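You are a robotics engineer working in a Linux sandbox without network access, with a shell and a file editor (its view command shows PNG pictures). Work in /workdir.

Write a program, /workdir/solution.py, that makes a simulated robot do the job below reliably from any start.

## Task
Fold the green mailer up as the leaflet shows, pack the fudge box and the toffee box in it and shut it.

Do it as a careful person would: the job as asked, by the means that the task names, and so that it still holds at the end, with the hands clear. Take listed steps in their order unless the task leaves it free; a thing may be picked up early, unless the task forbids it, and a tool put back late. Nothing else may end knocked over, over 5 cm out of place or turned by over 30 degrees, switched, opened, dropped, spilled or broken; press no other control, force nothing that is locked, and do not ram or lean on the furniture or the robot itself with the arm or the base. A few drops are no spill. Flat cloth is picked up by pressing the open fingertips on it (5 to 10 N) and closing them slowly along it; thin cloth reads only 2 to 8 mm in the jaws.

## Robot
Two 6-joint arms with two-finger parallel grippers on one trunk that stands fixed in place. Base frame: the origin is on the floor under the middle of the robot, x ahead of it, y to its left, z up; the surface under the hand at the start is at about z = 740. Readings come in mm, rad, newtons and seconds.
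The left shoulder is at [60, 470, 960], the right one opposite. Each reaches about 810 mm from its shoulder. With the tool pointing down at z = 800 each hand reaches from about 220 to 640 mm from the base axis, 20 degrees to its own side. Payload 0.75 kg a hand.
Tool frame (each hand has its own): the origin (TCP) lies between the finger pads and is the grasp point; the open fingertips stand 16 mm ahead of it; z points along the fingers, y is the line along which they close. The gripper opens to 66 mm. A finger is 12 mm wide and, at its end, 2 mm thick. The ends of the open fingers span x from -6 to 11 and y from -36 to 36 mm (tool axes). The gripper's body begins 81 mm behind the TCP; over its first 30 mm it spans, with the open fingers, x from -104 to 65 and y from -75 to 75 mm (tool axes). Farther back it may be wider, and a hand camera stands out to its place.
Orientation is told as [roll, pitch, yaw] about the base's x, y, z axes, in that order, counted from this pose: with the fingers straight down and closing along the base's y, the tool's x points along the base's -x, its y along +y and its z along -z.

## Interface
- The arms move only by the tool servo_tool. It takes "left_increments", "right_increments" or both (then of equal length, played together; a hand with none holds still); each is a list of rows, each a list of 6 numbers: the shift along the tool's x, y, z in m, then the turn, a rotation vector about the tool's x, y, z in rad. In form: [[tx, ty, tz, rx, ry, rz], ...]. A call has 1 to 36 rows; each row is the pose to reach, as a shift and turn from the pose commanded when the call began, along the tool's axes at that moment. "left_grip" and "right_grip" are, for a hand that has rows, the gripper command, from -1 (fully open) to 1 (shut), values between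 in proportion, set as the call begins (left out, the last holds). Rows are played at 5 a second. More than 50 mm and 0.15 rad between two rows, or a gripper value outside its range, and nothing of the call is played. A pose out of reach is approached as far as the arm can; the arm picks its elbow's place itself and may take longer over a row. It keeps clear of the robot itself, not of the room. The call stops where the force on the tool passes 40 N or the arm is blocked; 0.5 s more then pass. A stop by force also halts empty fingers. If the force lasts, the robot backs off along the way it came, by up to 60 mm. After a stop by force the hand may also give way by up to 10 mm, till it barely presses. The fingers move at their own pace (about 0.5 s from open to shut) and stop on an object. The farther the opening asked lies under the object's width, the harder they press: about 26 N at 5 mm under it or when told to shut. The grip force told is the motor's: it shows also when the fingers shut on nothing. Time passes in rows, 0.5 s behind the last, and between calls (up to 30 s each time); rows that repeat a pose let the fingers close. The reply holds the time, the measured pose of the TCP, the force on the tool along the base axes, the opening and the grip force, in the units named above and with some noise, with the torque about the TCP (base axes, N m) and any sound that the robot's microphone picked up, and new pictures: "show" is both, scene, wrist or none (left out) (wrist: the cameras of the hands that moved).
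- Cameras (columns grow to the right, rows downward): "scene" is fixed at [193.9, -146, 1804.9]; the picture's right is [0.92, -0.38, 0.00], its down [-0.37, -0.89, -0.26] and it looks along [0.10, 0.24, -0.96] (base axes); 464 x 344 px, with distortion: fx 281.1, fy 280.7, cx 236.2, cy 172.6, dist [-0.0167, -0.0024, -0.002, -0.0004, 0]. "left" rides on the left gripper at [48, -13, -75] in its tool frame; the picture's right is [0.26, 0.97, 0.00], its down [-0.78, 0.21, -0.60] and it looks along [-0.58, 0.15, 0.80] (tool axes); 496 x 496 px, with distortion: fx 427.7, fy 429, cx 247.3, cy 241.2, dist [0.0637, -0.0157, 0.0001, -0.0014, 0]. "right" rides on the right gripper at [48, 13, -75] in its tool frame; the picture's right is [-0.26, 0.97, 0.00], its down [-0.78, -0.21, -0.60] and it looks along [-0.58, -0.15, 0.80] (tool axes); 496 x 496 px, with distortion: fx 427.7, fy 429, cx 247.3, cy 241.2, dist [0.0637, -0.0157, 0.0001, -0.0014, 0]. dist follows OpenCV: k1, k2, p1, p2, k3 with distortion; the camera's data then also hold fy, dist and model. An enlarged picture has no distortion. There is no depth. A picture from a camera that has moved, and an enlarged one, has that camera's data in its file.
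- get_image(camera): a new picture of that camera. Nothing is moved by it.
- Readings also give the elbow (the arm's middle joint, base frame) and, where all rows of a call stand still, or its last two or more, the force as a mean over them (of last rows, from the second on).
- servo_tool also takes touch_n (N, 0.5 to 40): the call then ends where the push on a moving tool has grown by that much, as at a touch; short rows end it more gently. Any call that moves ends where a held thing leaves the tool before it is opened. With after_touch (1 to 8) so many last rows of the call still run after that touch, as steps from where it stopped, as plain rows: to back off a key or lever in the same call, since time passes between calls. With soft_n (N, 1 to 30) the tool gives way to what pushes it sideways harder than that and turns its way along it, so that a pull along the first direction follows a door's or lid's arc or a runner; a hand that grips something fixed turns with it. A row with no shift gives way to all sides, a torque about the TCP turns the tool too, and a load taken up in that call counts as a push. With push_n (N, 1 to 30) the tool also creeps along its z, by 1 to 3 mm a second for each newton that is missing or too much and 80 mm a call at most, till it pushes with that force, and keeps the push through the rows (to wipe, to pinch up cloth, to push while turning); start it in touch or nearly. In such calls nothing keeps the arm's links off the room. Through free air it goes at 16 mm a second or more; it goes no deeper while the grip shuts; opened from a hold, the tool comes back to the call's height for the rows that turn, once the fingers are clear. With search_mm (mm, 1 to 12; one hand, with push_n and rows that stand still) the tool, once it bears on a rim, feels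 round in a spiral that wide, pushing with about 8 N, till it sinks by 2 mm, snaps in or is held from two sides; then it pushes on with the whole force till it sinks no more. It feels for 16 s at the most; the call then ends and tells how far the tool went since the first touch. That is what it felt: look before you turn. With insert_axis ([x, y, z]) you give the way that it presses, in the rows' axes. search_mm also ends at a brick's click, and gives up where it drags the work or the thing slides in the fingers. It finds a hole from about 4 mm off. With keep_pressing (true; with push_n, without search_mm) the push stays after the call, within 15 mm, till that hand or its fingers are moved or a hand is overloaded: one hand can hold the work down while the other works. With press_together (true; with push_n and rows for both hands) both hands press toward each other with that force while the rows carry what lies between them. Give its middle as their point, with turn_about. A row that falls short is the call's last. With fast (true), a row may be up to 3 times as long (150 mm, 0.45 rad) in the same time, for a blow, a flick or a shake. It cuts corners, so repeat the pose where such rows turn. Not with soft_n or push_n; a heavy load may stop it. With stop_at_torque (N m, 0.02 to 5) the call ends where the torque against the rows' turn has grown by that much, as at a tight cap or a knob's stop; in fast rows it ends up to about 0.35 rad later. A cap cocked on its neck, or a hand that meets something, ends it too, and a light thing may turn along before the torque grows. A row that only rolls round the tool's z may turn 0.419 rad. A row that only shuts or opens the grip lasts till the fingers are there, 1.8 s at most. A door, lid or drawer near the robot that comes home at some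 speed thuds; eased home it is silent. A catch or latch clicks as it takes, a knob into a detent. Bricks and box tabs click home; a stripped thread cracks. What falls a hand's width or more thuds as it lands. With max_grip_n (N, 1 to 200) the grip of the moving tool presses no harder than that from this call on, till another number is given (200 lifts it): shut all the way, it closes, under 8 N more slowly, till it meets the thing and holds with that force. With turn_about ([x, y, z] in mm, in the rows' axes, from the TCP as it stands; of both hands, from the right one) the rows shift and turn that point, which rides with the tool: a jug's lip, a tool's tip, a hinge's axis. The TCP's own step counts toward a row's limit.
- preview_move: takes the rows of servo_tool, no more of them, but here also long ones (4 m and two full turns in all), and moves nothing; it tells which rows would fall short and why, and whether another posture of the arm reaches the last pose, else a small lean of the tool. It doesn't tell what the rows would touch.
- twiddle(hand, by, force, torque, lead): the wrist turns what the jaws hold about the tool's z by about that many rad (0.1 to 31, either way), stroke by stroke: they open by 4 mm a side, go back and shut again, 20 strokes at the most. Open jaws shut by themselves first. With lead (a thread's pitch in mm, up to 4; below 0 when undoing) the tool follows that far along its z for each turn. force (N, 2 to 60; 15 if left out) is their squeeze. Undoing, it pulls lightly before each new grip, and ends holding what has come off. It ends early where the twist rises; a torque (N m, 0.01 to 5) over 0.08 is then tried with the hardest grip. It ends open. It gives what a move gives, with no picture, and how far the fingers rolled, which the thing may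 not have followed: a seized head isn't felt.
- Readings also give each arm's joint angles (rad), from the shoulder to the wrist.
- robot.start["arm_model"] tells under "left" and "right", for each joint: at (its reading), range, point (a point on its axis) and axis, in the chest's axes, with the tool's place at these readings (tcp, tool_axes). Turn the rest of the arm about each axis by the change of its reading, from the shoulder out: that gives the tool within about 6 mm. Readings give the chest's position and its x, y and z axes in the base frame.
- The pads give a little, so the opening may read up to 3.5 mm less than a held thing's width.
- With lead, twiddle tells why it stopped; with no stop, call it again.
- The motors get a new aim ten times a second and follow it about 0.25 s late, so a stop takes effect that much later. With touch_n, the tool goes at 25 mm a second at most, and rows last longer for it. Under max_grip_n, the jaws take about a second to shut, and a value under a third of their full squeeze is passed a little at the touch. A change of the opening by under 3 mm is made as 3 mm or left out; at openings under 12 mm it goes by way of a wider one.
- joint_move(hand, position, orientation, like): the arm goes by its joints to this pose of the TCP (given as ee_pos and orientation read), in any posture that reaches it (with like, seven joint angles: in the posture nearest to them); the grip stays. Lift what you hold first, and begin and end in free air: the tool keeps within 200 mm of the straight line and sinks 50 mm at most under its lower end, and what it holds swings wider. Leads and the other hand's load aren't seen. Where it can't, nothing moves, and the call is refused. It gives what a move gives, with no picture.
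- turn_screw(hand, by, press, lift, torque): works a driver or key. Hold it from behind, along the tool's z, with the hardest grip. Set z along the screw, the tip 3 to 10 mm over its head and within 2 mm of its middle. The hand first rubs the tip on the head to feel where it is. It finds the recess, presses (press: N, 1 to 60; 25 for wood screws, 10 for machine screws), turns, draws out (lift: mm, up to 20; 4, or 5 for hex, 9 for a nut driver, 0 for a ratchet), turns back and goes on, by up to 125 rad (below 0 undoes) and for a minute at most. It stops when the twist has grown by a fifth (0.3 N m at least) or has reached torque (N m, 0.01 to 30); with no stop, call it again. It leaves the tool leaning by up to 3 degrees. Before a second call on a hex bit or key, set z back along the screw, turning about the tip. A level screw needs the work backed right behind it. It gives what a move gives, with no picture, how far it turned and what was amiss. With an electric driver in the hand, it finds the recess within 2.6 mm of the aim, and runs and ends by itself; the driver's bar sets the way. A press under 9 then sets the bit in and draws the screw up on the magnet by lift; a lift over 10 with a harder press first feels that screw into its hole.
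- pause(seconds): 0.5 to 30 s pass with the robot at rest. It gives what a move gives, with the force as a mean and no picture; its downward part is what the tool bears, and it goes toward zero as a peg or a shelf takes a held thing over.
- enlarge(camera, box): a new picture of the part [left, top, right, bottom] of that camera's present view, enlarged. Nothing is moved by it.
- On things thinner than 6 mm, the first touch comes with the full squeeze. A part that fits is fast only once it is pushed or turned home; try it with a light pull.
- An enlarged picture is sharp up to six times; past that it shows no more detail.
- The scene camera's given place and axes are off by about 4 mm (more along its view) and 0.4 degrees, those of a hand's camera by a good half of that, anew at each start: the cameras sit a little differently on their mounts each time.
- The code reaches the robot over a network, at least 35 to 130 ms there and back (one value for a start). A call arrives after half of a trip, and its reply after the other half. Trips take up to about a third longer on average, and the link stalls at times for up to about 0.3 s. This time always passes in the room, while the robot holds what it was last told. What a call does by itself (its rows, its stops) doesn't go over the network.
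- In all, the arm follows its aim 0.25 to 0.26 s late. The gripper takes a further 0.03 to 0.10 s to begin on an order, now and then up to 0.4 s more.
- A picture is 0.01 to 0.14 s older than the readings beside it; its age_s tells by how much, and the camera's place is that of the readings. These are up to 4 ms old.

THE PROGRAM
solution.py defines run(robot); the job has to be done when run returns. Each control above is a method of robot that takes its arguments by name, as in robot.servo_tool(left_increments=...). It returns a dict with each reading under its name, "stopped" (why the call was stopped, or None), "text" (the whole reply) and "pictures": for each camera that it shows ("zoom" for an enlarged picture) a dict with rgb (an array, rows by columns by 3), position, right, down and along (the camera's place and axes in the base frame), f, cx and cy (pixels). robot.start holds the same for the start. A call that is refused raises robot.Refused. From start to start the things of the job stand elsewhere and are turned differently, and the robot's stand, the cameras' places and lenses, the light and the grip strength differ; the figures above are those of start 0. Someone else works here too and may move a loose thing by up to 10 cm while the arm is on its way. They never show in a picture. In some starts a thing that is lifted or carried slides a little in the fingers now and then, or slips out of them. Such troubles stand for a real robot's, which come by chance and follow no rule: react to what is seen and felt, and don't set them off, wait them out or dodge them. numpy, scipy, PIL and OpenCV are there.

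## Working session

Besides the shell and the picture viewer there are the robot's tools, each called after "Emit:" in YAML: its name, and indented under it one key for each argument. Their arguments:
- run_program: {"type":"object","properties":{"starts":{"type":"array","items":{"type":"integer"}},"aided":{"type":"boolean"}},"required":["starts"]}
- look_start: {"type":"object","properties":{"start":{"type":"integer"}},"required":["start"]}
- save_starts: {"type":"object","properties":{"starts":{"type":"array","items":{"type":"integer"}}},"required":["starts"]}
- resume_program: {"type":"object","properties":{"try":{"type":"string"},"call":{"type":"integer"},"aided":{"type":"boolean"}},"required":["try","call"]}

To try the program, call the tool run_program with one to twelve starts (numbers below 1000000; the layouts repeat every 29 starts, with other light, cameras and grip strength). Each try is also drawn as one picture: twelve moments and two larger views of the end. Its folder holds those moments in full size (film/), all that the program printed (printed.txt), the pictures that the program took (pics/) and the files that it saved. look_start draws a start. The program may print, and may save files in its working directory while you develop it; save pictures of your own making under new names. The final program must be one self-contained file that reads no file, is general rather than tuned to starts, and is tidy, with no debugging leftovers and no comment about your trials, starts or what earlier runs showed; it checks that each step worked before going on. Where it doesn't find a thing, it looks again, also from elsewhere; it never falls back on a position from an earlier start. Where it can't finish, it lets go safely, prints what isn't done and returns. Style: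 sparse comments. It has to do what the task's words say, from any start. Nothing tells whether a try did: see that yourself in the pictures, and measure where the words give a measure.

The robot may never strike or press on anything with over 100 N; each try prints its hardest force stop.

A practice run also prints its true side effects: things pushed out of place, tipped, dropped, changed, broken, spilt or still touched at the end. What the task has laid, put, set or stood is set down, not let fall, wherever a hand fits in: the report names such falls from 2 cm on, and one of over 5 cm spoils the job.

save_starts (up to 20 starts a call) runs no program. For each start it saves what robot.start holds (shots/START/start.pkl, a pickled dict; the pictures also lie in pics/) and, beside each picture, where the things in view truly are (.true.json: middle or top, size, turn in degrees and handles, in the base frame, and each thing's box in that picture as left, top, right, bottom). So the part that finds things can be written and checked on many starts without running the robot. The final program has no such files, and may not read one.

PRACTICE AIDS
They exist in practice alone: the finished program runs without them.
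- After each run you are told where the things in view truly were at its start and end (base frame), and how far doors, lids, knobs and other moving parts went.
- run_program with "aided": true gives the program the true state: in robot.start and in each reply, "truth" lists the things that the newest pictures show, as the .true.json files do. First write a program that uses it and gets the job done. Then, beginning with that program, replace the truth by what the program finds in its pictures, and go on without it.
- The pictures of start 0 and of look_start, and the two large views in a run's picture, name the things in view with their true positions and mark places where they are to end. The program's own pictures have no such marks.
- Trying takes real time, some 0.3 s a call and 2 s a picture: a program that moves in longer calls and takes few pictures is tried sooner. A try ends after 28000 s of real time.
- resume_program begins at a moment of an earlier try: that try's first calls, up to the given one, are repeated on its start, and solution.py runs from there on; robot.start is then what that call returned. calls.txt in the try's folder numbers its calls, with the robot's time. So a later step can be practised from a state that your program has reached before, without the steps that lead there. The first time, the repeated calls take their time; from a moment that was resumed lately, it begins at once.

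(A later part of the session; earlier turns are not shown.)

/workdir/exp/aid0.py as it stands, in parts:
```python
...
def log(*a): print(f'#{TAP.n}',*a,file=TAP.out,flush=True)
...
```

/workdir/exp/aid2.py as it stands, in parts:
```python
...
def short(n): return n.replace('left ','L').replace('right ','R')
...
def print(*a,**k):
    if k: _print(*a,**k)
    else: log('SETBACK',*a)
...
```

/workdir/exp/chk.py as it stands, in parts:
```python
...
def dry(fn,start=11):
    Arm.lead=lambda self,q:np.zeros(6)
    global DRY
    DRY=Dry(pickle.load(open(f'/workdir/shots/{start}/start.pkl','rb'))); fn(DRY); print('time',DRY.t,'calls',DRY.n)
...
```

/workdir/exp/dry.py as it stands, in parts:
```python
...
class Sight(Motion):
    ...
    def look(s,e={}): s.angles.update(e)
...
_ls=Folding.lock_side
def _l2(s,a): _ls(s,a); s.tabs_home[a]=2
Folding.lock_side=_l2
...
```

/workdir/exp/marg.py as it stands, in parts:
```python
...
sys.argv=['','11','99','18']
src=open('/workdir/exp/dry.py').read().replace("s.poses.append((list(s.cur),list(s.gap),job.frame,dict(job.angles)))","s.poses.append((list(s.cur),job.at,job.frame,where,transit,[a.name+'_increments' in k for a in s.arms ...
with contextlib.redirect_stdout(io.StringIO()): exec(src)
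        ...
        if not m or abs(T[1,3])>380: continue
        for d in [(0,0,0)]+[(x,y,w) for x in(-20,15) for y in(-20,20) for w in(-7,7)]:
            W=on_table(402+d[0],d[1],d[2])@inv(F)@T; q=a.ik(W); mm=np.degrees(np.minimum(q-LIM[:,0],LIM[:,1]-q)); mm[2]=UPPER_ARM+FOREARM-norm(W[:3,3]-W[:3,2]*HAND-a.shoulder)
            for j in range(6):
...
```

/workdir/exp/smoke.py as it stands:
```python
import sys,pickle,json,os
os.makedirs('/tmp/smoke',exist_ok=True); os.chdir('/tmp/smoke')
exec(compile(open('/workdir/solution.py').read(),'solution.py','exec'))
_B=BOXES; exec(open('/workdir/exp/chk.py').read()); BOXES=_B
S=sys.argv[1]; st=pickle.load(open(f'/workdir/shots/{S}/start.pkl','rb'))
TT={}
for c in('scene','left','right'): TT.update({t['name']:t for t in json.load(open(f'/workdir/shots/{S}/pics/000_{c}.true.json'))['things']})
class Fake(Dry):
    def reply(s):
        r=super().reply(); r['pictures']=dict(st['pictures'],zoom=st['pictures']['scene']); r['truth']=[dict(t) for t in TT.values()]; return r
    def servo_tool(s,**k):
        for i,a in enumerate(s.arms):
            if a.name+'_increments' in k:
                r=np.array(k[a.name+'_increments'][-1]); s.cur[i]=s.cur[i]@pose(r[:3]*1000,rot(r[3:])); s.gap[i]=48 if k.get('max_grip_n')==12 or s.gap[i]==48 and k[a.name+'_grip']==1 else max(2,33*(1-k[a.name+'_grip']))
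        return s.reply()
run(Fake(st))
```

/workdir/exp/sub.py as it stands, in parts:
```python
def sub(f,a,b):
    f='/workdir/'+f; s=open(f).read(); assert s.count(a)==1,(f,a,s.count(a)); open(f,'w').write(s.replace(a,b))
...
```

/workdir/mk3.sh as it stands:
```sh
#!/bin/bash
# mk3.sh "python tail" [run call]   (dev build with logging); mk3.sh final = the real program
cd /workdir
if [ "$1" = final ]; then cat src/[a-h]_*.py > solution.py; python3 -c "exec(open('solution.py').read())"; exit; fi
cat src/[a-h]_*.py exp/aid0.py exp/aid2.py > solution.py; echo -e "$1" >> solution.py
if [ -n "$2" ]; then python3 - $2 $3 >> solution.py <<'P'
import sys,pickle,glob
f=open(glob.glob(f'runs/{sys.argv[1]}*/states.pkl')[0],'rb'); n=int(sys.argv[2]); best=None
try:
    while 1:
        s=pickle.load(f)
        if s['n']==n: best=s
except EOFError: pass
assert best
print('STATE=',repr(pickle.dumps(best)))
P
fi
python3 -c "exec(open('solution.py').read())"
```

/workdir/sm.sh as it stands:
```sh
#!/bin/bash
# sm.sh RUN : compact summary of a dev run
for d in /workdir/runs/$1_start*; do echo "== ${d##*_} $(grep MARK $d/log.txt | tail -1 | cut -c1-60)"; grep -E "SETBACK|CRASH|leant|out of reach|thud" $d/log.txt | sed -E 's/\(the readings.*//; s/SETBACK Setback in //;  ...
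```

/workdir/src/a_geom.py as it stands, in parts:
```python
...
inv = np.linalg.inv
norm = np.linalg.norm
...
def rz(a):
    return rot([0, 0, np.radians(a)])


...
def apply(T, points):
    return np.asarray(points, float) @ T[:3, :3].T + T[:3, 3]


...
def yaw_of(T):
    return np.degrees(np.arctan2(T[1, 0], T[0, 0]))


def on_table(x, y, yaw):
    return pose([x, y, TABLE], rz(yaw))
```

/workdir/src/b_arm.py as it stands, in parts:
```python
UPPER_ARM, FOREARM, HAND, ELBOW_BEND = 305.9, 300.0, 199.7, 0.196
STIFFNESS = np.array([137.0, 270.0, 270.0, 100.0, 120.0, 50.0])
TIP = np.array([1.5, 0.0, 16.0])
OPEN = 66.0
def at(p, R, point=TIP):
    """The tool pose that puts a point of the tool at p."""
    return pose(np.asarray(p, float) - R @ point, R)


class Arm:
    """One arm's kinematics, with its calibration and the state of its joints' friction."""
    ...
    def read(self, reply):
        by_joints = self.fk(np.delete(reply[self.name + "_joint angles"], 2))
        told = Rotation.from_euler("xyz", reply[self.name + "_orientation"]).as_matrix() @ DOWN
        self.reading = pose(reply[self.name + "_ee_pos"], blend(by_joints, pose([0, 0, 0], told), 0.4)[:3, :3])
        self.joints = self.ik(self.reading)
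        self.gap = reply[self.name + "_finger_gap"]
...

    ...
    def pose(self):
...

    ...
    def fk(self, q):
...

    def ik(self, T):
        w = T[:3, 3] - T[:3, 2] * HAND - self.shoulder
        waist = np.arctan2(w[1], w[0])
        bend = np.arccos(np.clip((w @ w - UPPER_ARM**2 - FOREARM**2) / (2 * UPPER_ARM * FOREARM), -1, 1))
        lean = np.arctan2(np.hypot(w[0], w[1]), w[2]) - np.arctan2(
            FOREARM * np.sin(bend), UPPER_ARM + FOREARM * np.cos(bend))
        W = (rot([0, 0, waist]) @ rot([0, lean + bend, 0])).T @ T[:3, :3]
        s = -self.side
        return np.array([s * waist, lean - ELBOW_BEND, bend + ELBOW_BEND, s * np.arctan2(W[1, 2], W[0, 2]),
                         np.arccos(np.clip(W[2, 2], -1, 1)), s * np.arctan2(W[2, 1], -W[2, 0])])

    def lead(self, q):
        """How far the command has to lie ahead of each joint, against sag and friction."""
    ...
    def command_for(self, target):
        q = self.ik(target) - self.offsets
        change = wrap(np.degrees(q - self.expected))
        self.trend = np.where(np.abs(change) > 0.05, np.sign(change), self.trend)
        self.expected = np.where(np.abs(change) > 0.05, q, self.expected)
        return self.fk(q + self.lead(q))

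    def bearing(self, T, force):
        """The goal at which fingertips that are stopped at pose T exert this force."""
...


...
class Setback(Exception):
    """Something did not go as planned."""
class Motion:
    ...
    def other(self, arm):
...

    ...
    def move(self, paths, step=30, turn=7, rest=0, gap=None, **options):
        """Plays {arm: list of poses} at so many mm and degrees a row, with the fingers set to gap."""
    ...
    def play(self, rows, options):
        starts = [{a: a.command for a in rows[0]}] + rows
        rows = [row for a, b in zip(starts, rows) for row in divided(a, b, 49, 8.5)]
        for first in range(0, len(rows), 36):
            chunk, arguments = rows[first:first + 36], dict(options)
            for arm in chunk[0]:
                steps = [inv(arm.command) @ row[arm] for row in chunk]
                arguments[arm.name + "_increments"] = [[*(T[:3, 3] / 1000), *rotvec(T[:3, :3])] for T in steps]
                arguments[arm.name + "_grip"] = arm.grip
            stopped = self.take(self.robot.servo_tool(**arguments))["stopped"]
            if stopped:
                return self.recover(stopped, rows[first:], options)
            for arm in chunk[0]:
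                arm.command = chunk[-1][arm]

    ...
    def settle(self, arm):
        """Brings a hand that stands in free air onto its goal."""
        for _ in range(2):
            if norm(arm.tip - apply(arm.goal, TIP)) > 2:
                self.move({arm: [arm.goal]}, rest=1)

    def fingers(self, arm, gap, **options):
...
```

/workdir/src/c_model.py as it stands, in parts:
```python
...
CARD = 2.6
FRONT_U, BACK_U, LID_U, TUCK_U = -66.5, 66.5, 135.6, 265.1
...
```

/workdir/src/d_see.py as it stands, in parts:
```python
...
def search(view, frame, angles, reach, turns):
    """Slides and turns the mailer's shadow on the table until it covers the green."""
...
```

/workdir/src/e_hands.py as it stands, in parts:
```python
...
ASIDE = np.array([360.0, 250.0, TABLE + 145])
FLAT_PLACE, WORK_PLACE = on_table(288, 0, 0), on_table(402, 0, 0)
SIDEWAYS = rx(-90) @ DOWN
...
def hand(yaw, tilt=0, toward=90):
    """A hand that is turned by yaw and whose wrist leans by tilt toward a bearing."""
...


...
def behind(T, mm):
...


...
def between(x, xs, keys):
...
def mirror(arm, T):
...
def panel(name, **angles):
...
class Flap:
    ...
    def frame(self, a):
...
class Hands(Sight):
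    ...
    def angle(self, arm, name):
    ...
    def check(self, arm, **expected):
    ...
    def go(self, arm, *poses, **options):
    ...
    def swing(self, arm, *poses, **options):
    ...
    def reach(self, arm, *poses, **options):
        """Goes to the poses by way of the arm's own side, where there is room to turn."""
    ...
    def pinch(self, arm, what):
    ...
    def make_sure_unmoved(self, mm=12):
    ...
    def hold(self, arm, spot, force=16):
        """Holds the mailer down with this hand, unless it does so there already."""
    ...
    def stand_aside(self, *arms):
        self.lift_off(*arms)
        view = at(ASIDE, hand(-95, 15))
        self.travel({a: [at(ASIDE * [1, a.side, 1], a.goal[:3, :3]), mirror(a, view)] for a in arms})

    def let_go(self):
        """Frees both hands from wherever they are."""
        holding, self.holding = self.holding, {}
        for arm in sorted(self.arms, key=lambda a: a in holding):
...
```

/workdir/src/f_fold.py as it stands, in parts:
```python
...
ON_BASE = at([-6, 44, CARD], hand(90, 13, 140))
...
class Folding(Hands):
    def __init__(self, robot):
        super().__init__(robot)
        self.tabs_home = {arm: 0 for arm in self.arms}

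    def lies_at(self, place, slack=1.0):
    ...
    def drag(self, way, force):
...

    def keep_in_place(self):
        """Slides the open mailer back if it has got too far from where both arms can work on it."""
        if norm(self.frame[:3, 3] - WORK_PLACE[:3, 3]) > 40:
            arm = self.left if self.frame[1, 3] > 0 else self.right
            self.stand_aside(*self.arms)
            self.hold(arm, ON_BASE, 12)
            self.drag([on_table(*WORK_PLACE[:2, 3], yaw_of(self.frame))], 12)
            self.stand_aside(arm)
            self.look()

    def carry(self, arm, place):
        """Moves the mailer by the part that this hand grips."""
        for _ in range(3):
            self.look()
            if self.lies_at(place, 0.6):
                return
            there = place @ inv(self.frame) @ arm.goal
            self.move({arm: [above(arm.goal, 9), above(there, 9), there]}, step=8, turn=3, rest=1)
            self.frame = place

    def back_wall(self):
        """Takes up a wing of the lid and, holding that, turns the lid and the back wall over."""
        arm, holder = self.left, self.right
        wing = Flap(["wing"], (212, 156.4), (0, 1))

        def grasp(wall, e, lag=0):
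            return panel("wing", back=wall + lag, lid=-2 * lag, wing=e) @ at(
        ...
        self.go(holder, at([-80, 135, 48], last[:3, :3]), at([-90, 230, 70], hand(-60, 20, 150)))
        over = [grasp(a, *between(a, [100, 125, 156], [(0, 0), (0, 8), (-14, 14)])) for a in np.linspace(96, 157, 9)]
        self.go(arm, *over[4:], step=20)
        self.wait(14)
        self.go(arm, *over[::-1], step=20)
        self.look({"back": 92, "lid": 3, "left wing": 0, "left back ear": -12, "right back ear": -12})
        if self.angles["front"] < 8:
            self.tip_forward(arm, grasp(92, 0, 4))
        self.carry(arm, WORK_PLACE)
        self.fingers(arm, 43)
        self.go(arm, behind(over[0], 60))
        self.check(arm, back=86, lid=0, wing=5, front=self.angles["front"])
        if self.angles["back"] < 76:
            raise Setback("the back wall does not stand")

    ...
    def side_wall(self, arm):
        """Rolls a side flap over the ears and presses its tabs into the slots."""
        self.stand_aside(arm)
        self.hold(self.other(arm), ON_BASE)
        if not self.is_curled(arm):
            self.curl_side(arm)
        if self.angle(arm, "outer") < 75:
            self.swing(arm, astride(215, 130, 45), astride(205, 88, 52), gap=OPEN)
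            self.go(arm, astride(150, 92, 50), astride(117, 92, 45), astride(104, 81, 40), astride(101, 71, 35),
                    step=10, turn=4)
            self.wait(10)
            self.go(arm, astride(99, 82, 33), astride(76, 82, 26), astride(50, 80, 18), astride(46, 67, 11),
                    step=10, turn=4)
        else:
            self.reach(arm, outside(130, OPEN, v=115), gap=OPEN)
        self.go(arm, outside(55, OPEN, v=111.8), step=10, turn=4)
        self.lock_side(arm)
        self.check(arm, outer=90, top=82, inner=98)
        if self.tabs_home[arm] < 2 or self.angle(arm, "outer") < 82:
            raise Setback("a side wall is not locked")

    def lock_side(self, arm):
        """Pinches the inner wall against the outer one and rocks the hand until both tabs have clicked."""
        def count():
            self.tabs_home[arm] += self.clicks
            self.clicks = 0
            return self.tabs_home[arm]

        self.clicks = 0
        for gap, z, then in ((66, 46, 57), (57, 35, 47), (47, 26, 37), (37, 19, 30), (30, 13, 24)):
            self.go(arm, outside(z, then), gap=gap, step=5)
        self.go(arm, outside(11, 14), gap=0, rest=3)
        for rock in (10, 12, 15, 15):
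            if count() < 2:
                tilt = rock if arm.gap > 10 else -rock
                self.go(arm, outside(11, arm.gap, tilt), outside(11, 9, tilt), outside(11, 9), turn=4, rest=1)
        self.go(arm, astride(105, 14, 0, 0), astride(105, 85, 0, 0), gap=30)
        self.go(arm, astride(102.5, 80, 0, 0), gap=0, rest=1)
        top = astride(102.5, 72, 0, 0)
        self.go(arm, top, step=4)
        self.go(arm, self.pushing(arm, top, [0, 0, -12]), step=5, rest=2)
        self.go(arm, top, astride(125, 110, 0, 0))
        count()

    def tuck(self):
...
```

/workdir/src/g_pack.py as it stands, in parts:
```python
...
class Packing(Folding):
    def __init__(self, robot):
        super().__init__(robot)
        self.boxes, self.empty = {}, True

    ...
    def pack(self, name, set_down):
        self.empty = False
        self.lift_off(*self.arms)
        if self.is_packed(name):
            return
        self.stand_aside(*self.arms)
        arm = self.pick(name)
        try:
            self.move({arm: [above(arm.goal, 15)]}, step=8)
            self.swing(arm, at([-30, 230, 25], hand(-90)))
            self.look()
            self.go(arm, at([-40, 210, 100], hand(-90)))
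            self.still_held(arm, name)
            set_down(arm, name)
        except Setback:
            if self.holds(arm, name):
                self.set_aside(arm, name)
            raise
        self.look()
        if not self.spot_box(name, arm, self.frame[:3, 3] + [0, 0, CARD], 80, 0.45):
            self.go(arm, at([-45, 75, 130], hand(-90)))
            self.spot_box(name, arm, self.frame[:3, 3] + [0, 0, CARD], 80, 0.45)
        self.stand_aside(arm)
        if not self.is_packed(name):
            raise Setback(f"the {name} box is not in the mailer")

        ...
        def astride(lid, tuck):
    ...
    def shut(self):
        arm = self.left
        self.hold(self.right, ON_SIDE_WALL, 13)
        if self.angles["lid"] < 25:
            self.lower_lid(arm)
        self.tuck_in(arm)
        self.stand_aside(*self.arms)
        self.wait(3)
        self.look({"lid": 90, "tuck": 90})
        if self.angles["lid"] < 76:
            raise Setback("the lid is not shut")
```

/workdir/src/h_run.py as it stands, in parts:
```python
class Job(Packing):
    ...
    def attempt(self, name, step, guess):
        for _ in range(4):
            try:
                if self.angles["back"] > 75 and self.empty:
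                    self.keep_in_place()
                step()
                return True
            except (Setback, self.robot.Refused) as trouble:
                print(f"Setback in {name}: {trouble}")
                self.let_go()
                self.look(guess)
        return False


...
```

```bash
cd /workdir; grep -E "^#(40[6-9]|41[0-9]|42[0-9]|43[5-9]) " runs/072_start0/trace.txt | cut -c1-100; grep -E "^ *(40[7-9]|41[04-6])[ :.]" runs/072_start0/calls.txt | cut -c1-200; grep -h "out of reach" runs/07[012]*/log.txt | sed -E 's/^#[0-9]+ >> //; s/[0-9.]+/N/g' | sort | uniq -c | sort -rn | head -8 | cut -c1-190; grep -rn "out of reach" old/*.py dev/*.py 2>/dev/null | head -3
```

```text
#406 13 stand_aside:3<tuck:2 l [-63,244,142] F[-6,3,0] g0.0 r [-6,-44,3] F[1,1,18] g0.0 
#407 13 tuck:10 l [1,229,176] F[-9,2,0] g43.5 r [-6,-44,3] F[1,0,18] g0.0 
#408 13 tuck:10 l [151,134,243] F[-1,0,2] g43.5 r [-6,-44,3] F[2,1,18] g0.0 
#409 13 tuck:11 l [148,105,223] F[-3,2,3] g43.5 r [-6,-44,3] F[0,1,18] g0.0 
#410 13 fingers:1<pinch:1 l [148,104,223] F[-2,1,2] g0.0 r [-6,-44,3] F[1,0,18] g0.0 
#414 13 let_go:6<letgo_:3 l [154,136,233] F[7,-4,-3] g13.9 
#415 13 let_go:7<letgo_:3 l [154,157,255] F[0,0,-2] g13.9 
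#416 13 let_go:6<letgo_:3 l [153,165,259] F[15,-4,0] g28.1 
#417 13 let_go:7<letgo_:3 l [151,211,299] F[-7,0,0] g28.1 
#418 13 let_go:9<letgo_:3 l [153,211,280] F[1,0,3] g28.1 
#419 13 let_go:6<letgo_:3 r [-6,-44,3] F[5,8,8] g0.0 
#420 13 let_go:7<letgo_:3 r [-10,-44,22] F[7,8,-4] g0.0 
#421 13 let_go:6<letgo_:3 r [-12,-44,26] F[7,10,-4] g0.0 
#422 13 let_go:7<letgo_:3 r [-18,-51,71] F[7,8,-5] g0.0 
#423 13 let_go:9<letgo_:3 r [-21,-53,136] F[-2,0,-4] g0.0 
#424 13 stand_aside:3<let_go:11 l [-80,247,135] F[6,-1,-3] g28.1 r [-15,-255,144] F[-7,-3,-1] g0.0 
#425 13 stand_aside:3<let_go:11 l [-62,249,147] F[8,-4,-2] g28.1 r [-13,-254,146] F[-5,-3,0] g0.0 
#429 13 stand_aside:3<tuck:2 l [-63,248,147] F[-3,2,1] g28.1 
#435 13 press_down:2<hold:12 r [-4,-43,13] F[-6,-8,3] g0.0 
#436 13 press_down:3<hold:12 r [-5,-41,5] F[-5,-6,3] g0.0 
#437 13 press_down:6<hold:12 r [-5,-41,3] F[6,7,16] g0.0 
#438 13 press_down:6<hold:12 r [-5,-41,3] F[3,3,18] g0.0 
#439 13 tuck:10 l [-1,236,178] F[-9,2,-1] g42.9 r [-6,-41,3] F[5,2,16] g0.0 
407 785.5 s servo_tool
408 792.2 s servo_tool
409 793.4 s servo_tool
410 794.8 s servo_tool
414 796.3 s servo_tool
415 797.5 s servo_tool
416 798.7 s servo_tool
     48 left hand out of reach, approached as far as the arm can: row N (row N: the arm would meet the robot's body; short by N mm and N rad)
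      8 right hand out of reach, approached as far as the arm can: row N (row N: the arm would meet the robot's body; short by N mm and N rad)
      6 left hand out of reach, approached as far as the arm can: row N (row N: the arm is stretched; short by N mm and N rad)
      5 left hand out of reach, approached as far as the arm can: row N (row N: the arm would meet the robot's body; short by N mm and N rad) / hardest press of b
      4 right hand out of reach, approached as far as the arm can: row N (row N: joint N at its end (N is at the shoulder); short by N mm and N rad)
      3 left hand out of reach, approached as far as the arm can: row N (row N: joint N, N at its end (N is at the shoulder); short by N mm and N rad)
      3 left hand out of reach, approached as far as the arm can: row N (row N: joint N at its end (N is at the shoulder); short by N mm and N rad)
      2 left hand out of reach, approached as far as the arm can: row N (row N: the arm would meet the robot's body; short by N mm and N rad) / hardest press of bas
```

```bash
cd /workdir
python3 - <<'E'
exec(open('/workdir/exp/sub.py').read())
B='src/b_arm.py'; G='src/g_pack.py'; F='src/f_fold.py'; H='src/h_run.py'; E='src/e_hands.py'
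sub(B,'TIP = np.array','JOINT_RANGE = np.array([[-3.03, -1.79, 0.1, -3.03, -1.8, -3.03], [3.03, 1.2, 3.08, 3.03, 2.18, 3.03]])\nTIP = np.array')
sub(B,'(2 * UPPER_ARM * FOREARM), -1, 1))','(2 * UPPER_ARM * FOREARM), -1, 0.97))')
sub(B,'''        return self.fk(q + self.lead(q))

''','''        return self.fk(np.clip(q + self.lead(q), *JOINT_RANGE))

    def lose_track(self):
        """Takes the command to be the one under which the free arm would rest where it is."""
        self.command, self.goal = self.fk(self.joints + self.lead(self.joints)), self.pose

    def lag(self):
        return norm(self.tip - apply(self.goal, TIP))

''')
sub(B,'''            for arm in chunk[0]:
                arm.command = chunk[-1][arm]
''','''            short = re.search(r"out of reach.*?row (\\d+)", self.reply["text"])
            for arm in chunk[0]:
                arm.command = chunk[int(short[1]) - 1 if short else -1][arm]
            if short:
                for arm in chunk[0]:
                    arm.goal = arm.pose
                    if f"{arm.name} hand out of reach" in self.reply["text"]:
                        arm.lose_track()
                raise Setback("a hand cannot reach its place")
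''')
sub(B,'if norm(arm.tip - apply(arm.goal, TIP)) > 2:','if arm.lag() > 2:')
sub(E,'''mirror(a, view)] for a in arms})
''','''mirror(a, view)] for a in arms})
        for arm in arms:
            if arm.lag() > 5:
                arm.lose_track()
''')
sub(E,'FLAT_PLACE, WORK_PLACE = on_table(288, 0, 0), on_table(402, 0, 0)','FLAT_PLACE, WORK_PLACE, NEAR_PLACE = on_table(288, 0, 0), on_table(402, 0, 0), on_table(378, 6, 3)')
between(F,'    def keep_in_place(self)','    def carry(self','''    def keep_in_place(self):
        """Brings the standing mailer back if it has got too far from where both arms can work on it."""
        if self.angles["back"] < 76 or self.angles["lid"] > 15 or self.lies_at(self.place, 1.25):
            return
        arm, wall = self.left if self.frame[1, 3] > 0 else self.right, self.angles["front"]
        if wall > 75:
            spot = apply(panel("front", front=wall), [FRONT_U - 46, 35, CARD / 2])
            grasp = at(spot, hand(-90, 90 - wall, 180))
            self.stand_aside(*self.arms)
            self.swing(arm, behind(grasp, 70), gap=36)
            self.make_sure_unmoved(8)
            self.go(arm, grasp)
            self.pinch(arm, "front wall")
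            self.carry(arm, self.place)
            self.fingers(arm, 30)
            self.move({arm: [behind(arm.goal, 70)]})
        elif not self.lies_at(self.place, 3):
            self.stand_aside(*self.arms)
            self.hold(arm, ON_BASE, 12)
            self.drag([on_table(*self.place[:2, 3], yaw_of(self.frame))], 12)
        else:
            return
        self.stand_aside(arm)
        self.look()

''')
sub(F,'''        self.tabs_home = {arm: 0 for arm in self.arms}
''','''        self.place = WORK_PLACE
        self.tabs_home = {arm: 0 for arm in self.arms}
''')
sub(F,'self.carry(arm, WORK_PLACE)','self.carry(arm, WORK_PLACE @ pose([2, -3, 0], rz(2)))')
between(F,'''        if self.angle(arm, "outer") < 75:
            self.swing(arm, astride(215''','''            self.go(arm, astride(150''','''        if self.angle(arm, "outer") < 75:
            self.tabs_home[arm] = 0
            self.swing(arm, astride(215, 130, 45), astride(205, 88, 52), gap=OPEN)
''')
between(F,'''        self.lock_side(arm)
''','''        self.check(arm, outer=90''','''        self.clicks = self.tabs_home[arm]
        try:
            self.lock_side(arm)
        finally:
            self.tabs_home[arm] = self.clicks
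''')
between(F,'''        def count():''','''        for gap, z, then''','''        holder = self.other(arm)
''')
sub(F,'''        for rock in (10, 12, 15, 15):
            if count() < 2:''','''        self.move({holder: [holder.bearing(holder.pose, [0, 0, -11])]})
        for rock in (10, 12, 15, 15):
            if self.clicks < 2:''')
sub(F,'''astride(125, 110, 0, 0))
        count()
''','''astride(125, 110, 0, 0))
''')
sub(F,'''        arm = self.left
        self.stand_aside(arm)
        self.hold(self.right, ON_BASE)
        wall, lid, start''','''        arm, self.place = self.left, NEAR_PLACE
        self.keep_in_place()
        self.stand_aside(arm)
        self.hold(self.right, ON_BASE)
        wall, lid, start''')
sub(H,'''                if self.angles["back"] > 75 and self.empty:
                    self.keep_in_place()
''','''                self.keep_in_place()
''')
sub(G,'self.boxes, self.empty = {}, True','self.boxes = {}')
sub(G,'        self.empty = False\n','')
sub(G,'if self.angles["lid"] < 76:','if self.angles["lid"] < 80 or self.angles["tuck"] < 72:')
sub('exp/dry.py',"def _l2(s,a): _ls(s,a); s.tabs_home[a]=2","def _l2(s,a): _ls(s,a); s.clicks=2")
open('/workdir/exp/aid2.py','a').write('''
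_lose=Arm.lose_track
def lose_(self): log('LOST',self.name,round(self.lag(),1)); _lose(self)
Arm.lose_track=lose_
''')
E
sed -i 's/SETBACK|CRASH/SETBACK|CRASH|LOST/' sm.sh; sed -n '/^class Sight/,$p' src/d_see.py
```

```text
class Sight(Motion):
    """Keeps track of where the mailer is and how far each crease is bent."""

    def __init__(self, robot):
        super().__init__(robot)
        self.holding, self.calibrated = {}, False
        self.angles = {name: 0.0 for name in list(PANELS)[1:]}
        self.frame = on_table(300, 0, 0)
        self.scene, self.scene_mount = View(robot.start["pictures"]["scene"]), np.eye(4)
        self.scene_gains = white_balance([self.scene])

    def scene_view(self, angles, margin):
        corners = np.vstack(list(map(apply, placed(self.frame, angles), CORNERS)))
        xy = self.scene.project(corners)
        margin *= self.scene.focal[0] / norm(corners.mean(axis=0) - self.scene.place[:3, 3])
        box = np.r_[np.maximum(xy.min(axis=0) - margin, 0), np.minimum(xy.max(axis=0) + margin, self.scene.size)]
        picture = self.robot.enlarge(camera="scene", box=[int(x) for x in box])["pictures"]["zoom"]
        view = View(picture, self.scene_gains)
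        view.place = view.place @ self.scene_mount
        return view.mark()

    def hand_view(self, arm, shrink=2):
        view = View(self.robot.get_image(camera=arm.name)["pictures"][arm.name], arm.gains, shrink)
        view.arm, view.joints, view.in_hand = arm, arm.joints, inv(arm.reading) @ view.place
        view.place = arm.pose @ view.in_hand @ arm.mount
        return view

    def look(self, expected={}):
        """Updates the mailer's place and the creases that are expected to have changed. Returns the scene view."""
        for _ in range(3):
            before = self.frame
            views = [self.scene_view({**self.angles, **expected}, 50)]
            views += [self.hand_view(arm).mark() for arm in self.arms if self.calibrated and arm not in self.holding]
            self.track(views, expected)
            if norm(self.frame[:3, 3] - before[:3, 3]) < 25:
                break
        return views[0]

    def find_mailer(self):
        """Seeks the flat blank all over the table."""
        whole = View(self.robot.get_image(camera="scene")["pictures"]["scene"], self.scene_gains).mark()
        self.frame = search(whole, on_table(300, 0, 0), self.angles, 280, range(-180, 180, 4))
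        view = self.look()
        if view.agreement(inv(view.place) @ placed(self.frame, self.angles)) < 0.25 * len(view.edges) + 10:
            raise Setback("the mailer is not in sight")

    def refine(self, views, frame, angles, loose, reaches):
        """Fits the mailer's place and the bent creases. Hand cameras get some slack of their own."""
        names = [name for name in angles if name in loose or angles[name]]
        spread = np.r_[5, 5, 2, [8 if name in loose else 1.2 for name in names], np.tile(SLACK, len(views) - 1)]

        def unpack(z):
            return frame @ pose([*z[:2], 0], rz(z[2])), {**angles, **{n: angles[n] + d for n, d in zip(names, z[3:])}}

        def places(z):
            return [views[0].place] + [v.place @ nudge(d) for v, d in zip(views[1:], z[3 + len(names):].reshape(-1, 6))]

        z = fit(views, lambda z: inv(np.array(places(z)))[:, None] @ placed(*unpack(z)), spread, reaches)
        score = sum(view.agreement(inv(place) @ placed(*unpack(z))) for view, place in zip(views, places(z)))
        return score, *unpack(z)

    def scan(self, views, frame, angles, name, guess):
        """The angle of one crease that agrees best with the views."""
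        def score(a):
            panels = placed(frame, {**angles, name: a})
            return sum(v.agreement(inv(v.place) @ panels) for v in views) - surprise(a - guess)

        return max([guess, angles[name], *range(*RANGES[name.split()[-1]], 4)], key=score)

    def track(self, views, expected):
        def merit(found):
            score, frame, angles = found
            moved = norm(frame[:3, 3] - self.frame[:3, 3])
            return score - 1.5 * surprise(moved / 2) - sum(surprise(angles[name] - a) for name, a in expected.items())

        guesses = [{**self.angles, **expected}] + [dict(self.angles)] * bool(expected)
        _, frame, angles = max((self.refine(views, frame, angles, expected, (10, 6)) for angles in guesses for frame in (
            self.frame, search(views[0], self.frame, angles, 120, range(-24, 25, 4)))), key=merit)
        trials = [dict(guesses[0])]
        for angles in guesses if expected else ():
            for name in [*expected] * min(len(expected), 2):
                angles[name] = self.scan(views, frame, angles, name, expected[name])
            trials.append(angles)
        _, self.frame, self.angles = max((self.refine(views, frame, a, expected, (6, 4, 3)) for a in trials), key=merit)

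    def adjust(self, scene_view, hand_views):
        """Finds the arms' joint errors and the cameras' true places from views of the flat blank."""
        def unpack(z):
            errors = {arm: (np.radians(e[:6]), nudge(e[6:])) for arm, e in zip(self.arms, z[9:].reshape(2, 12))}
            return self.frame @ pose([*z[:2], 0], rz(z[2])), nudge(z[3:9]), errors

        def layout(z):
            frame, scene_mount, errors = unpack(z)
            places = [scene_view.place @ inv(self.scene_mount) @ scene_mount]
            places += [v.arm.fk(v.joints + errors[v.arm][0]) @ v.in_hand @ errors[v.arm][1] for v in hand_views]
            return inv(np.array(places))[:, None] @ placed(frame, self.angles)

        spread = np.r_[15, 15, 3, 3, 3, 5, 0.3, 0.3, 0.3, [1, 1, 1, 2, 2, 4, 1.5, 1.5, 1.5, 0.2, 0.2, 0.2] * 2]
        z = fit([scene_view, *hand_views], layout, spread, (30, 30, 20, 12, 8, 5, 3, 3))
        shares = [v.agreement(panels) / (len(v.edges) + 1) for v, panels in zip(hand_views, layout(z)[1:])]
        if np.median(shares) < 0.5:
            raise Setback("the hands' cameras do not agree on the blank")
        self.frame, self.scene_mount, errors = unpack(z)
        self.calibrated = True
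        for arm in self.arms:
            goal = arm.ik(arm.goal) - arm.offsets
            arm.offsets, arm.mount = errors[arm]
            arm.goal = arm.fk(goal + arm.offsets)
```

```bash
cd /workdir; export OMP_NUM_THREADS=1 OPENBLAS_NUM_THREADS=1; python3 exp/dry.py 0 13 18 2>&1 | tail -40 | cut -c1-150; sed -i 's/^LIM=.*/LIM=JOINT_RANGE.T/; s/W=on_table(402+d\[0\],d\[1\],d\[2\])/W=(NEAR_PLACE if at_>12 else WORK_PLACE)@pose([d[0],d[1],0],rz(d[2]))/; s/for x in(-20,15) for y in(-20,20) for w in(-7,7)/for x in(-15,15) for y in(-17,17) for w in(-5.6,5.6)/' exp/marg.py; python3 exp/marg.py
```

```text
== 13 the tuck flap 609 0
== 14 the left wing 680 70
wing:400 T 2258 l.finger~Lwing:0
wing:402  2283 l.rail~Lwing:1 l.cam~Lwing:2
wing:404  2287 l.rail~Lwing:0 l.cam~Lwing:0
wing:404  2290 l.rail~Lwing:0 l.cam~Lwing:0
wing:406  2292 l.rail~Lwing:1 l.cam~Lwing:0
wing:407  2305 l.rail~Lwing:1 l.cam~Lwing:5
== 15 the right wing 715 70
wing:402  2445 r.rail~Rwing:1 r.cam~Rwing:2
wing:404  2449 r.rail~Rwing:0 r.cam~Rwing:4
wing:404  2452 r.rail~Rwing:0 r.cam~Rwing:2
wing:406  2454 r.rail~Rwing:0 r.cam~Rwing:0
wing:407  2467 r.rail~Rwing:3 r.cam~Rwing:5
== 16 packing the fudge box 765 70
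== 17 packing the toffee box 808 70
== 18 shutting the lid 837 70
tuck_in:180  2910 l.cam~tuck:4
tuck_in:181  2916 l.rail~lid:8 l.rail~Lwing:10 l.cam~tuck:1
tuck_in:183  2918 l.rail~lid:8 l.rail~Lwing:8 l.cam~tuck:0
tuck_in:183  2920 l.rail~lid:8 l.rail~Lwing:8 l.cam~tuck:0
tuck_in:183  2923 l.rail~lid:8 l.rail~Lwing:7 l.cam~tuck:0 l.cam~Lwing:8
tuck_in:183  2924 l.rail~lid:8 l.rail~Lwing:7 l.cam~tuck:0 l.cam~Lwing:6
tuck_in:184  2937 l.rail~lid:8 l.rail~Lwing:7 l.cam~tuck:0 l.cam~Lwing:8
shut:192 T 2977 l.finger~lid:0 l.finger~tuck:0 l.finger~Lwing:0
901.9999999999995 366
4 front_wall:179 l 5 4 -6 (-15, -17, 5.6)
5 back_ear:199 l 1 10 -4 (15, -17, -5.6)
5 back_ear:200 l 1 12 2 (15, -17, -5.6)
7 back_ear:199 r 1 10 -5 (15, 17, 5.6)
7 back_ear:199 r 2 64 7 (15, 17, 5.6)
7 back_ear:200 r 1 12 1 (15, 17, 5.6)
15 wing:401 r 1 12 -5 (15, 17, 5.6)
15 wing:402 r 1 15 1 (15, 17, 5.6)
18 tuck_in:180 l 3 23 -4 (-15, -17, 5.6)
```

```bash
cd /workdir; export OMP_NUM_THREADS=1 OPENBLAS_NUM_THREADS=1; cat > /tmp/q.py <<'E'
import sys
sys.argv=['','18','18']
exec(open('/workdir/exp/marg.py').read().split('LIM=')[0])
P=[p for p in R.poses if p[1]==18 and p[5][0]]
last=None
for i,(cur,at_,F,where,transit,mv) in enumerate(P):
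    if where.startswith('tuck_in') and (i%6==0 or where!=last) and not transit or where!=last and where.startswith('lower'):
        print(where,*[np.round(np.degrees(job.left.ik(on_table(*d)@inv(F)@cur[0]))[3:]).astype(int).tolist() for d in((398,5,-3),(378,6,3),(363,-11,8.6),(363,23,8.6))])
    last=where
E
python3 /tmp/q.py
```

```text
lower_lid:146 [17, 57, -84] [17, 52, -76] [15, 48, -63] [16, 48, -69]
lower_lid:147 [70, 96, -47] [71, 87, -58] [75, 78, -62] [73, 81, -65]
lower_lid:148 [71, 90, -49] [73, 81, -58] [78, 73, -63] [77, 75, -65]
lower_lid:149 [71, 88, -51] [74, 80, -59] [78, 71, -63] [77, 74, -66]
lower_lid:150 [72, 35, -112] [81, 27, -114] [90, 18, -113] [94, 21, -120]
lower_lid:151 [56, 73, -74] [59, 64, -74] [64, 55, -72] [63, 57, -76]
tuck_in:176 [57, 69, 99] [61, 60, 99] [66, 51, 101] [65, 54, 97]
tuck_in:177 [59, 63, 98] [65, 55, 97] [70, 47, 99] [70, 49, 95]
tuck_in:177 [60, 62, 98] [65, 54, 97] [71, 46, 98] [71, 48, 94]
tuck_in:180 [60, 60, 96] [66, 52, 95] [71, 43, 96] [72, 45, 92]
tuck_in:180 [63, 49, 84] [70, 41, 83] [76, 32, 85] [78, 34, 79]
tuck_in:180 [83, 31, 52] [96, 24, 46] [113, 16, 38] [115, 19, 33]
tuck_in:180 [111, 26, 18] [134, 21, 3] [163, 17, -17] [158, 21, -14]
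tuck_in:181 [117, 26, 11] [141, 22, -5] [170, 19, -24] [164, 22, -21]
tuck_in:181 [95, 29, 38] [114, 23, 27] [137, 17, 13] [136, 20, 11]
tuck_in:183 [83, 34, 55] [97, 27, 49] [112, 20, 42] [114, 23, 37]
tuck_in:183 [80, 37, 60] [94, 30, 54] [107, 23, 50] [109, 26, 45]
tuck_in:184 [83, 37, 57] [97, 30, 50] [112, 24, 45] [114, 27, 40]
tuck_in:184 [82, 37, 59] [95, 30, 53] [110, 23, 48] [111, 26, 43]
tuck_in:184 [73, 38, 70] [82, 30, 67] [92, 22, 67] [94, 24, 61]
```

```bash
cd /workdir; sed -i 's/on_table(378, 6, 3)/on_table(383, 6, 2)/' src/e_hands.py; ./mk3.sh "LAST=99;WATCH=()"; export OMP_NUM_THREADS=1 OPENBLAS_NUM_THREADS=1; timeout 300 python3 exp/smoke.py 0 2>&1 | tail -3 | cut -c1-200; python3 exp/dry.py 3 99 18 | tail -1
```

```text
gave up at finding the mailer
914.2999999999997 375
```

Emit:
run_program:
  starts: [12,13,14,17,19,20,21,22,23,24,25,26]
  aided: true

```text
start 12: the program ran to its end; ended at 1042 s after 560 calls; force stops 0; side effects: none; picture: runs/073_start12/film.png
truly, at the start (base frame, mm): green mailer middle [296.0, 4.0, 741.0], turned -122.0 degrees; fudge box middle [343.0, 384.0, 751.0], turned -116.0 degrees; green mailer inside top [300.0, 2.0, 743.0], turned -122.0 degrees; green mailer right lid wing middle [402.0, -207.0, 741.0], turned to 0.0 degrees (shut 90.0, open 0.0); green mailer right back ear middle [309.0, -163.0, 741.0], turned to 0.0 degrees (shut 90.0, open 0.0); green mailer lid middle [466.0, -102.0, 741.0], turned to 0.0 degrees (shut 90.0, open 0.0); green mailer back wall middle [382.0, -49.0, 741.0], turned to -0.0 degrees (shut 90.0, open 0.0); green mailer tuck flap middle [547.0, -153.0, 741.0], turned to -0.0 degrees (shut 90.0, open 0.0); green mailer left front ear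 middle [284.0, 172.0, 741.0], turned to -0.0 degrees (shut 90.0, open 0.0); green mailer left outer wall middle [372.0, 125.0, 741.0], turned to 0.0 degrees (shut 90.0, open 0.0); green mailer right outer wall middle [220.0, -117.0, 741.0], turned to 0.0 degrees (shut 90.0, open 0.0); green mailer left wall top middle [393.0, 157.0, 741.0], turned to 0.0 degrees (shut 90.0, open 0.0); green mailer left inner wall middle [412.0, 189.0, 741.0], turned to 0.0 degrees (shut 90.0, open 0.0); green mailer right wall top middle [200.0, -149.0, 741.0], turned to 0.0 degrees (shut 90.0, open 0.0); green mailer right inner wall middle [180.0, -180.0, 741.0], turned to 0.0 degrees (shut 90.0, open 0.0); green mailer front wall middle [211.0, 58.0, 741.0], turned to 0.0 degrees (shut 90.0, open 0.0)
truly, at the end (base frame, mm): green mailer middle [387.0, 2.0, 741.0], turned -89.0 degrees; green mailer left wall top middle [386.0, 107.0, 811.0], turned to 83.0 degrees (shut 90.0, open 0.0); green mailer right wall top middle [389.0, -103.0, 811.0], turned to 88.9 degrees (shut 90.0, open 0.0); green mailer left outer wall middle [386.0, 111.0, 776.0], turned to 89.6 degrees (shut 90.0, open 0.0); green mailer left front ear middle [349.0, 107.0, 775.0], turned to 89.6 degrees (shut 90.0, open 0.0); green mailer left inner wall middle [386.0, 104.0, 777.0], turned to 96.4 degrees (shut 90.0, open 0.0); green mailer left lid wing middle [386.0, 97.0, 782.0], turned to 93.6 degrees (shut 90.0, open 0.0); green mailer right outer wall middle [389.0, -106.0, 776.0], turned to 89.6 degrees (shut 90.0, open 0.0); green mailer right front ear middle [352.0, -104.0, 775.0], turned to 89.6 degrees (shut 90.0, open 0.0); green mailer right inner wall middle [389.0, -99.0, 777.0], turned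 to 90.5 degrees (shut 90.0, open 0.0); green mailer right lid wing middle [389.0, -93.0, 782.0], turned to 93.5 degrees (shut 90.0, open 0.0); green mailer lid middle [388.0, 2.0, 808.0], turned to 90.9 degrees (shut 90.0, open 0.0); green mailer tuck flap middle [324.0, 1.0, 775.0], turned to 88.7 degrees (shut 90.0, open 0.0); green mailer front wall middle [321.0, 1.0, 776.0], turned to 89.2 degrees (shut 90.0, open 0.0); green mailer back wall middle [453.0, 3.0, 776.0], turned to 91.1 degrees (shut 90.0, open 0.0); mailer leaflet middle [780.0, 115.0, 873.0], turned -95.0 degrees
truly, parts that move: green mailer right lid wing turns from 90 (shut) to 0 (open) degrees: 0 at the start, 0 to 158 on the way, 93.5 at the end; green mailer right back ear turns from 90 (shut) to 0 (open) degrees: 0 at the start, -13.6 to 144.5 on the way, 89.6 at the end; green mailer lid turns from 90 (shut) to 0 (open) degrees: 0 at the start, -52.6 to 90.9 on the way, 90.9 at the end; green mailer back wall turns from 90 (shut) to 0 (open) degrees: -0 at the start, -0 to 115.6 on the way, 91.1 at the end; green mailer tuck flap turns from 90 (shut) to 0 (open) degrees: -0 at the start, -0.6 to 130.5 on the way, 88.7 at the end; green mailer left front ear turns from 90 (shut) to 0 (open) degrees: -0 at the start, -14.1 to 147.8 on the way, 89.6 at the end; green mailer left outer wall turns from 90 (shut) to 0 (open) degrees: 0 at the start, 0 to 90.4 on the way, 89.6 at the end; green mailer right outer wall turns from 90 (shut) to 0 (open) degrees: 0 at the start, 0 to 90.3 on the way, 89.6 at the end
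done

start 13: the program ran to its end; ended at 1096 s after 579 calls; force stops 0; side effects: none; picture: runs/073_start13/film.png
truly, at the start (base frame, mm): green mailer middle [260.0, -1.0, 741.0], turned -70.0 degrees; fudge box middle [315.0, 338.0, 751.0], turned -90.0 degrees; green mailer inside top [264.0, 0.0, 743.0], turned -70.0 degrees; toffee box middle [278.0, -367.0, 750.0], turned 24.0 degrees; green mailer right wall top middle [321.0, -171.0, 741.0], turned to 0.0 degrees (shut 90.0, open 0.0); green mailer right inner wall middle [334.0, -206.0, 741.0], turned to 0.0 degrees (shut 90.0, open 0.0); green mailer right back ear middle [400.0, -94.0, 741.0], turned to 0.0 degrees (shut 90.0, open 0.0); green mailer left lid wing middle [409.0, 183.0, 741.0], turned to 0.0 degrees (shut 90.0, open 0.0); green mailer right outer wall middle [308.0, -136.0, 741.0], turned to 0.0 degrees (shut 90.0, open 0.0); green mailer left back ear middle [309.0, 160.0, 741.0], turned to 0.0 degrees (shut 90.0, open 0.0); green mailer lid middle [449.0, 67.0, 741.0], turned to 0.0 degrees (shut 90.0, open 0.0); green mailer back wall middle [356.0, 33.0, 741.0], turned to -0.0 degrees (shut 90.0, open 0.0); green mailer right lid wing middle [491.0, -49.0, 741.0], turned to 0.0 degrees (shut 90.0, open 0.0); green mailer right front ear middle [212.0, -162.0, 741.0], turned to -0.0 degrees (shut 90.0, open 0.0); green mailer tuck flap middle [539.0, 99.0, 741.0], turned to -0.0 degrees (shut 90.0, open 0.0); green mailer left outer wall middle [212.0, 134.0, 741.0], turned to 0.0 degrees (shut 90.0, open 0.0)
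truly, at the end (base frame, mm): green mailer middle [387.0, 7.0, 741.0], turned -89.0 degrees; green mailer left wall top middle [386.0, 112.0, 811.0], turned to 79.9 degrees (shut 90.0, open 0.0); green mailer right wall top middle [388.0, -99.0, 811.0], turned to 82.3 degrees (shut 90.0, open 0.0); green mailer left outer wall middle [386.0, 115.0, 776.0], turned to 89.7 degrees (shut 90.0, open 0.0); green mailer left inner wall middle [386.0, 108.0, 778.0], turned to 99.4 degrees (shut 90.0, open 0.0); green mailer left lid wing middle [386.0, 103.0, 782.0], turned to 90.6 degrees (shut 90.0, open 0.0); green mailer right outer wall middle [389.0, -102.0, 776.0], turned to 89.6 degrees (shut 90.0, open 0.0); green mailer right front ear middle [352.0, -99.0, 775.0], turned to 89.6 degrees (shut 90.0, open 0.0); green mailer right inner wall middle [388.0, -95.0, 777.0], turned to 97.1 degrees (shut 90.0, open 0.0); green mailer right lid wing middle [388.0, -89.0, 782.0], turned to 92.5 degrees (shut 90.0, open 0.0); green mailer lid middle [387.0, 7.0, 808.0], turned to 90.9 degrees (shut 90.0, open 0.0); green mailer front wall middle [320.0, 6.0, 776.0], turned to 89.2 degrees (shut 90.0, open 0.0); green mailer tuck flap middle [323.0, 6.0, 775.0], turned to 88.7 degrees (shut 90.0, open 0.0); green mailer back wall middle [453.0, 7.0, 776.0], turned to 91.1 degrees (shut 90.0, open 0.0)
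truly, parts that move: green mailer right wall top turns from 90 (shut) to 0 (open) degrees: 0 at the start, 0 to 99.6 on the way, 82.3 at the end; green mailer right inner wall turns from 90 (shut) to 0 (open) degrees: 0 at the start, 0 to 105.2 on the way, 97.1 at the end; green mailer right back ear turns from 90 (shut) to 0 (open) degrees: 0 at the start, -13.2 to 144.7 on the way, 89.6 at the end; green mailer left lid wing turns from 90 (shut) to 0 (open) degrees: 0 at the start, -9.3 to 154.9 on the way, 90.6 at the end; green mailer right outer wall turns from 90 (shut) to 0 (open) degrees: 0 at the start, 0 to 90.4 on the way, 89.6 at the end; green mailer left back ear turns from 90 (shut) to 0 (open) degrees: 0 at the start, -27.9 to 140.1 on the way, 89.6 at the end; green mailer lid turns from 90 (shut) to 0 (open) degrees: 0 at the start, -52.1 to 90.9 on the way, 90.9 at the end; green mailer back wall turns from 90 (shut) to 0 (open) degrees: -0 at the start, -0 to 114 on the way, 91.1 at the end
done

start 14: the program ran to its end; ended at 1102 s after 591 calls; force stops 0; side effects: none; picture: runs/073_start14/film.png
truly, at the start (base frame, mm): green mailer middle [263.0, 106.0, 741.0], turned -82.0 degrees; fudge box middle [287.0, 459.0, 751.0], turned -128.0 degrees; green mailer inside top [267.0, 106.0, 743.0], turned -82.0 degrees; toffee box middle [298.0, -252.0, 750.0], turned -148.0 degrees; green mailer right back ear middle [382.0, -13.0, 741.0], turned to 0.0 degrees (shut 90.0, open 0.0); green mailer right outer wall middle [284.0, -36.0, 741.0], turned to 0.0 degrees (shut 90.0, open 0.0); green mailer right wall top middle [290.0, -73.0, 741.0], turned to 0.0 degrees (shut 90.0, open 0.0); green mailer right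 inner wall middle [295.0, -110.0, 741.0], turned to 0.0 degrees (shut 90.0, open 0.0); green mailer right lid wing middle [481.0, 14.0, 741.0], turned to 0.0 degrees (shut 90.0, open 0.0); green mailer back wall middle [363.0, 121.0, 741.0], turned to -0.0 degrees (shut 90.0, open 0.0); green mailer right front ear middle [184.0, -43.0, 741.0], turned to -0.0 degrees (shut 90.0, open 0.0); green mailer lid middle [461.0, 135.0, 741.0], turned to 0.0 degrees (shut 90.0, open 0.0); green mailer front wall middle [163.0, 91.0, 741.0], turned to 0.0 degrees (shut 90.0, open 0.0); green mailer left lid wing middle [444.0, 257.0, 741.0], turned to 0.0 degrees (shut 90.0, open 0.0); green mailer left back ear middle [342.0, 254.0, 741.0], turned to 0.0 degrees (shut 90.0, open 0.0); green mailer tuck flap middle [556.0, 149.0, 741.0], turned to -0.0 degrees (shut 90.0, open 0.0)
truly, at the end (base frame, mm): green mailer middle [397.0, 4.0, 741.0], turned -92.0 degrees; green mailer left wall top middle [401.0, 109.0, 811.0], turned to 80.8 degrees (shut 90.0, open 0.0); green mailer right wall top middle [394.0, -101.0, 810.0], turned to 90.6 degrees (shut 90.0, open 0.0); green mailer left front ear middle [364.0, 111.0, 775.0], turned to 89.6 degrees (shut 90.0, open 0.0); green mailer left outer wall middle [401.0, 113.0, 776.0], turned to 89.7 degrees (shut 90.0, open 0.0); green mailer left inner wall middle [401.0, 106.0, 778.0], turned to 98.5 degrees (shut 90.0, open 0.0); green mailer left lid wing middle [401.0, 101.0, 782.0], turned to 91.2 degrees (shut 90.0, open 0.0); green mailer right outer wall middle [393.0, -104.0, 776.0], turned to 89.6 degrees (shut 90.0, open 0.0); green mailer right front ear middle [357.0, -99.0, 775.0], turned to 89.6 degrees (shut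 90.0, open 0.0); green mailer right inner wall middle [394.0, -97.0, 776.0], turned to 88.8 degrees (shut 90.0, open 0.0); green mailer right lid wing middle [394.0, -91.0, 782.0], turned to 94.0 degrees (shut 90.0, open 0.0); green mailer lid middle [398.0, 4.0, 808.0], turned to 90.9 degrees (shut 90.0, open 0.0); green mailer front wall middle [330.0, 7.0, 776.0], turned to 89.2 degrees (shut 90.0, open 0.0); green mailer tuck flap middle [333.0, 7.0, 775.0], turned to 88.7 degrees (shut 90.0, open 0.0); green mailer back wall middle [463.0, 2.0, 776.0], turned to 91.1 degrees (shut 90.0, open 0.0); mailer leaflet middle [738.0, 148.0, 873.0], turned -91.0 degrees
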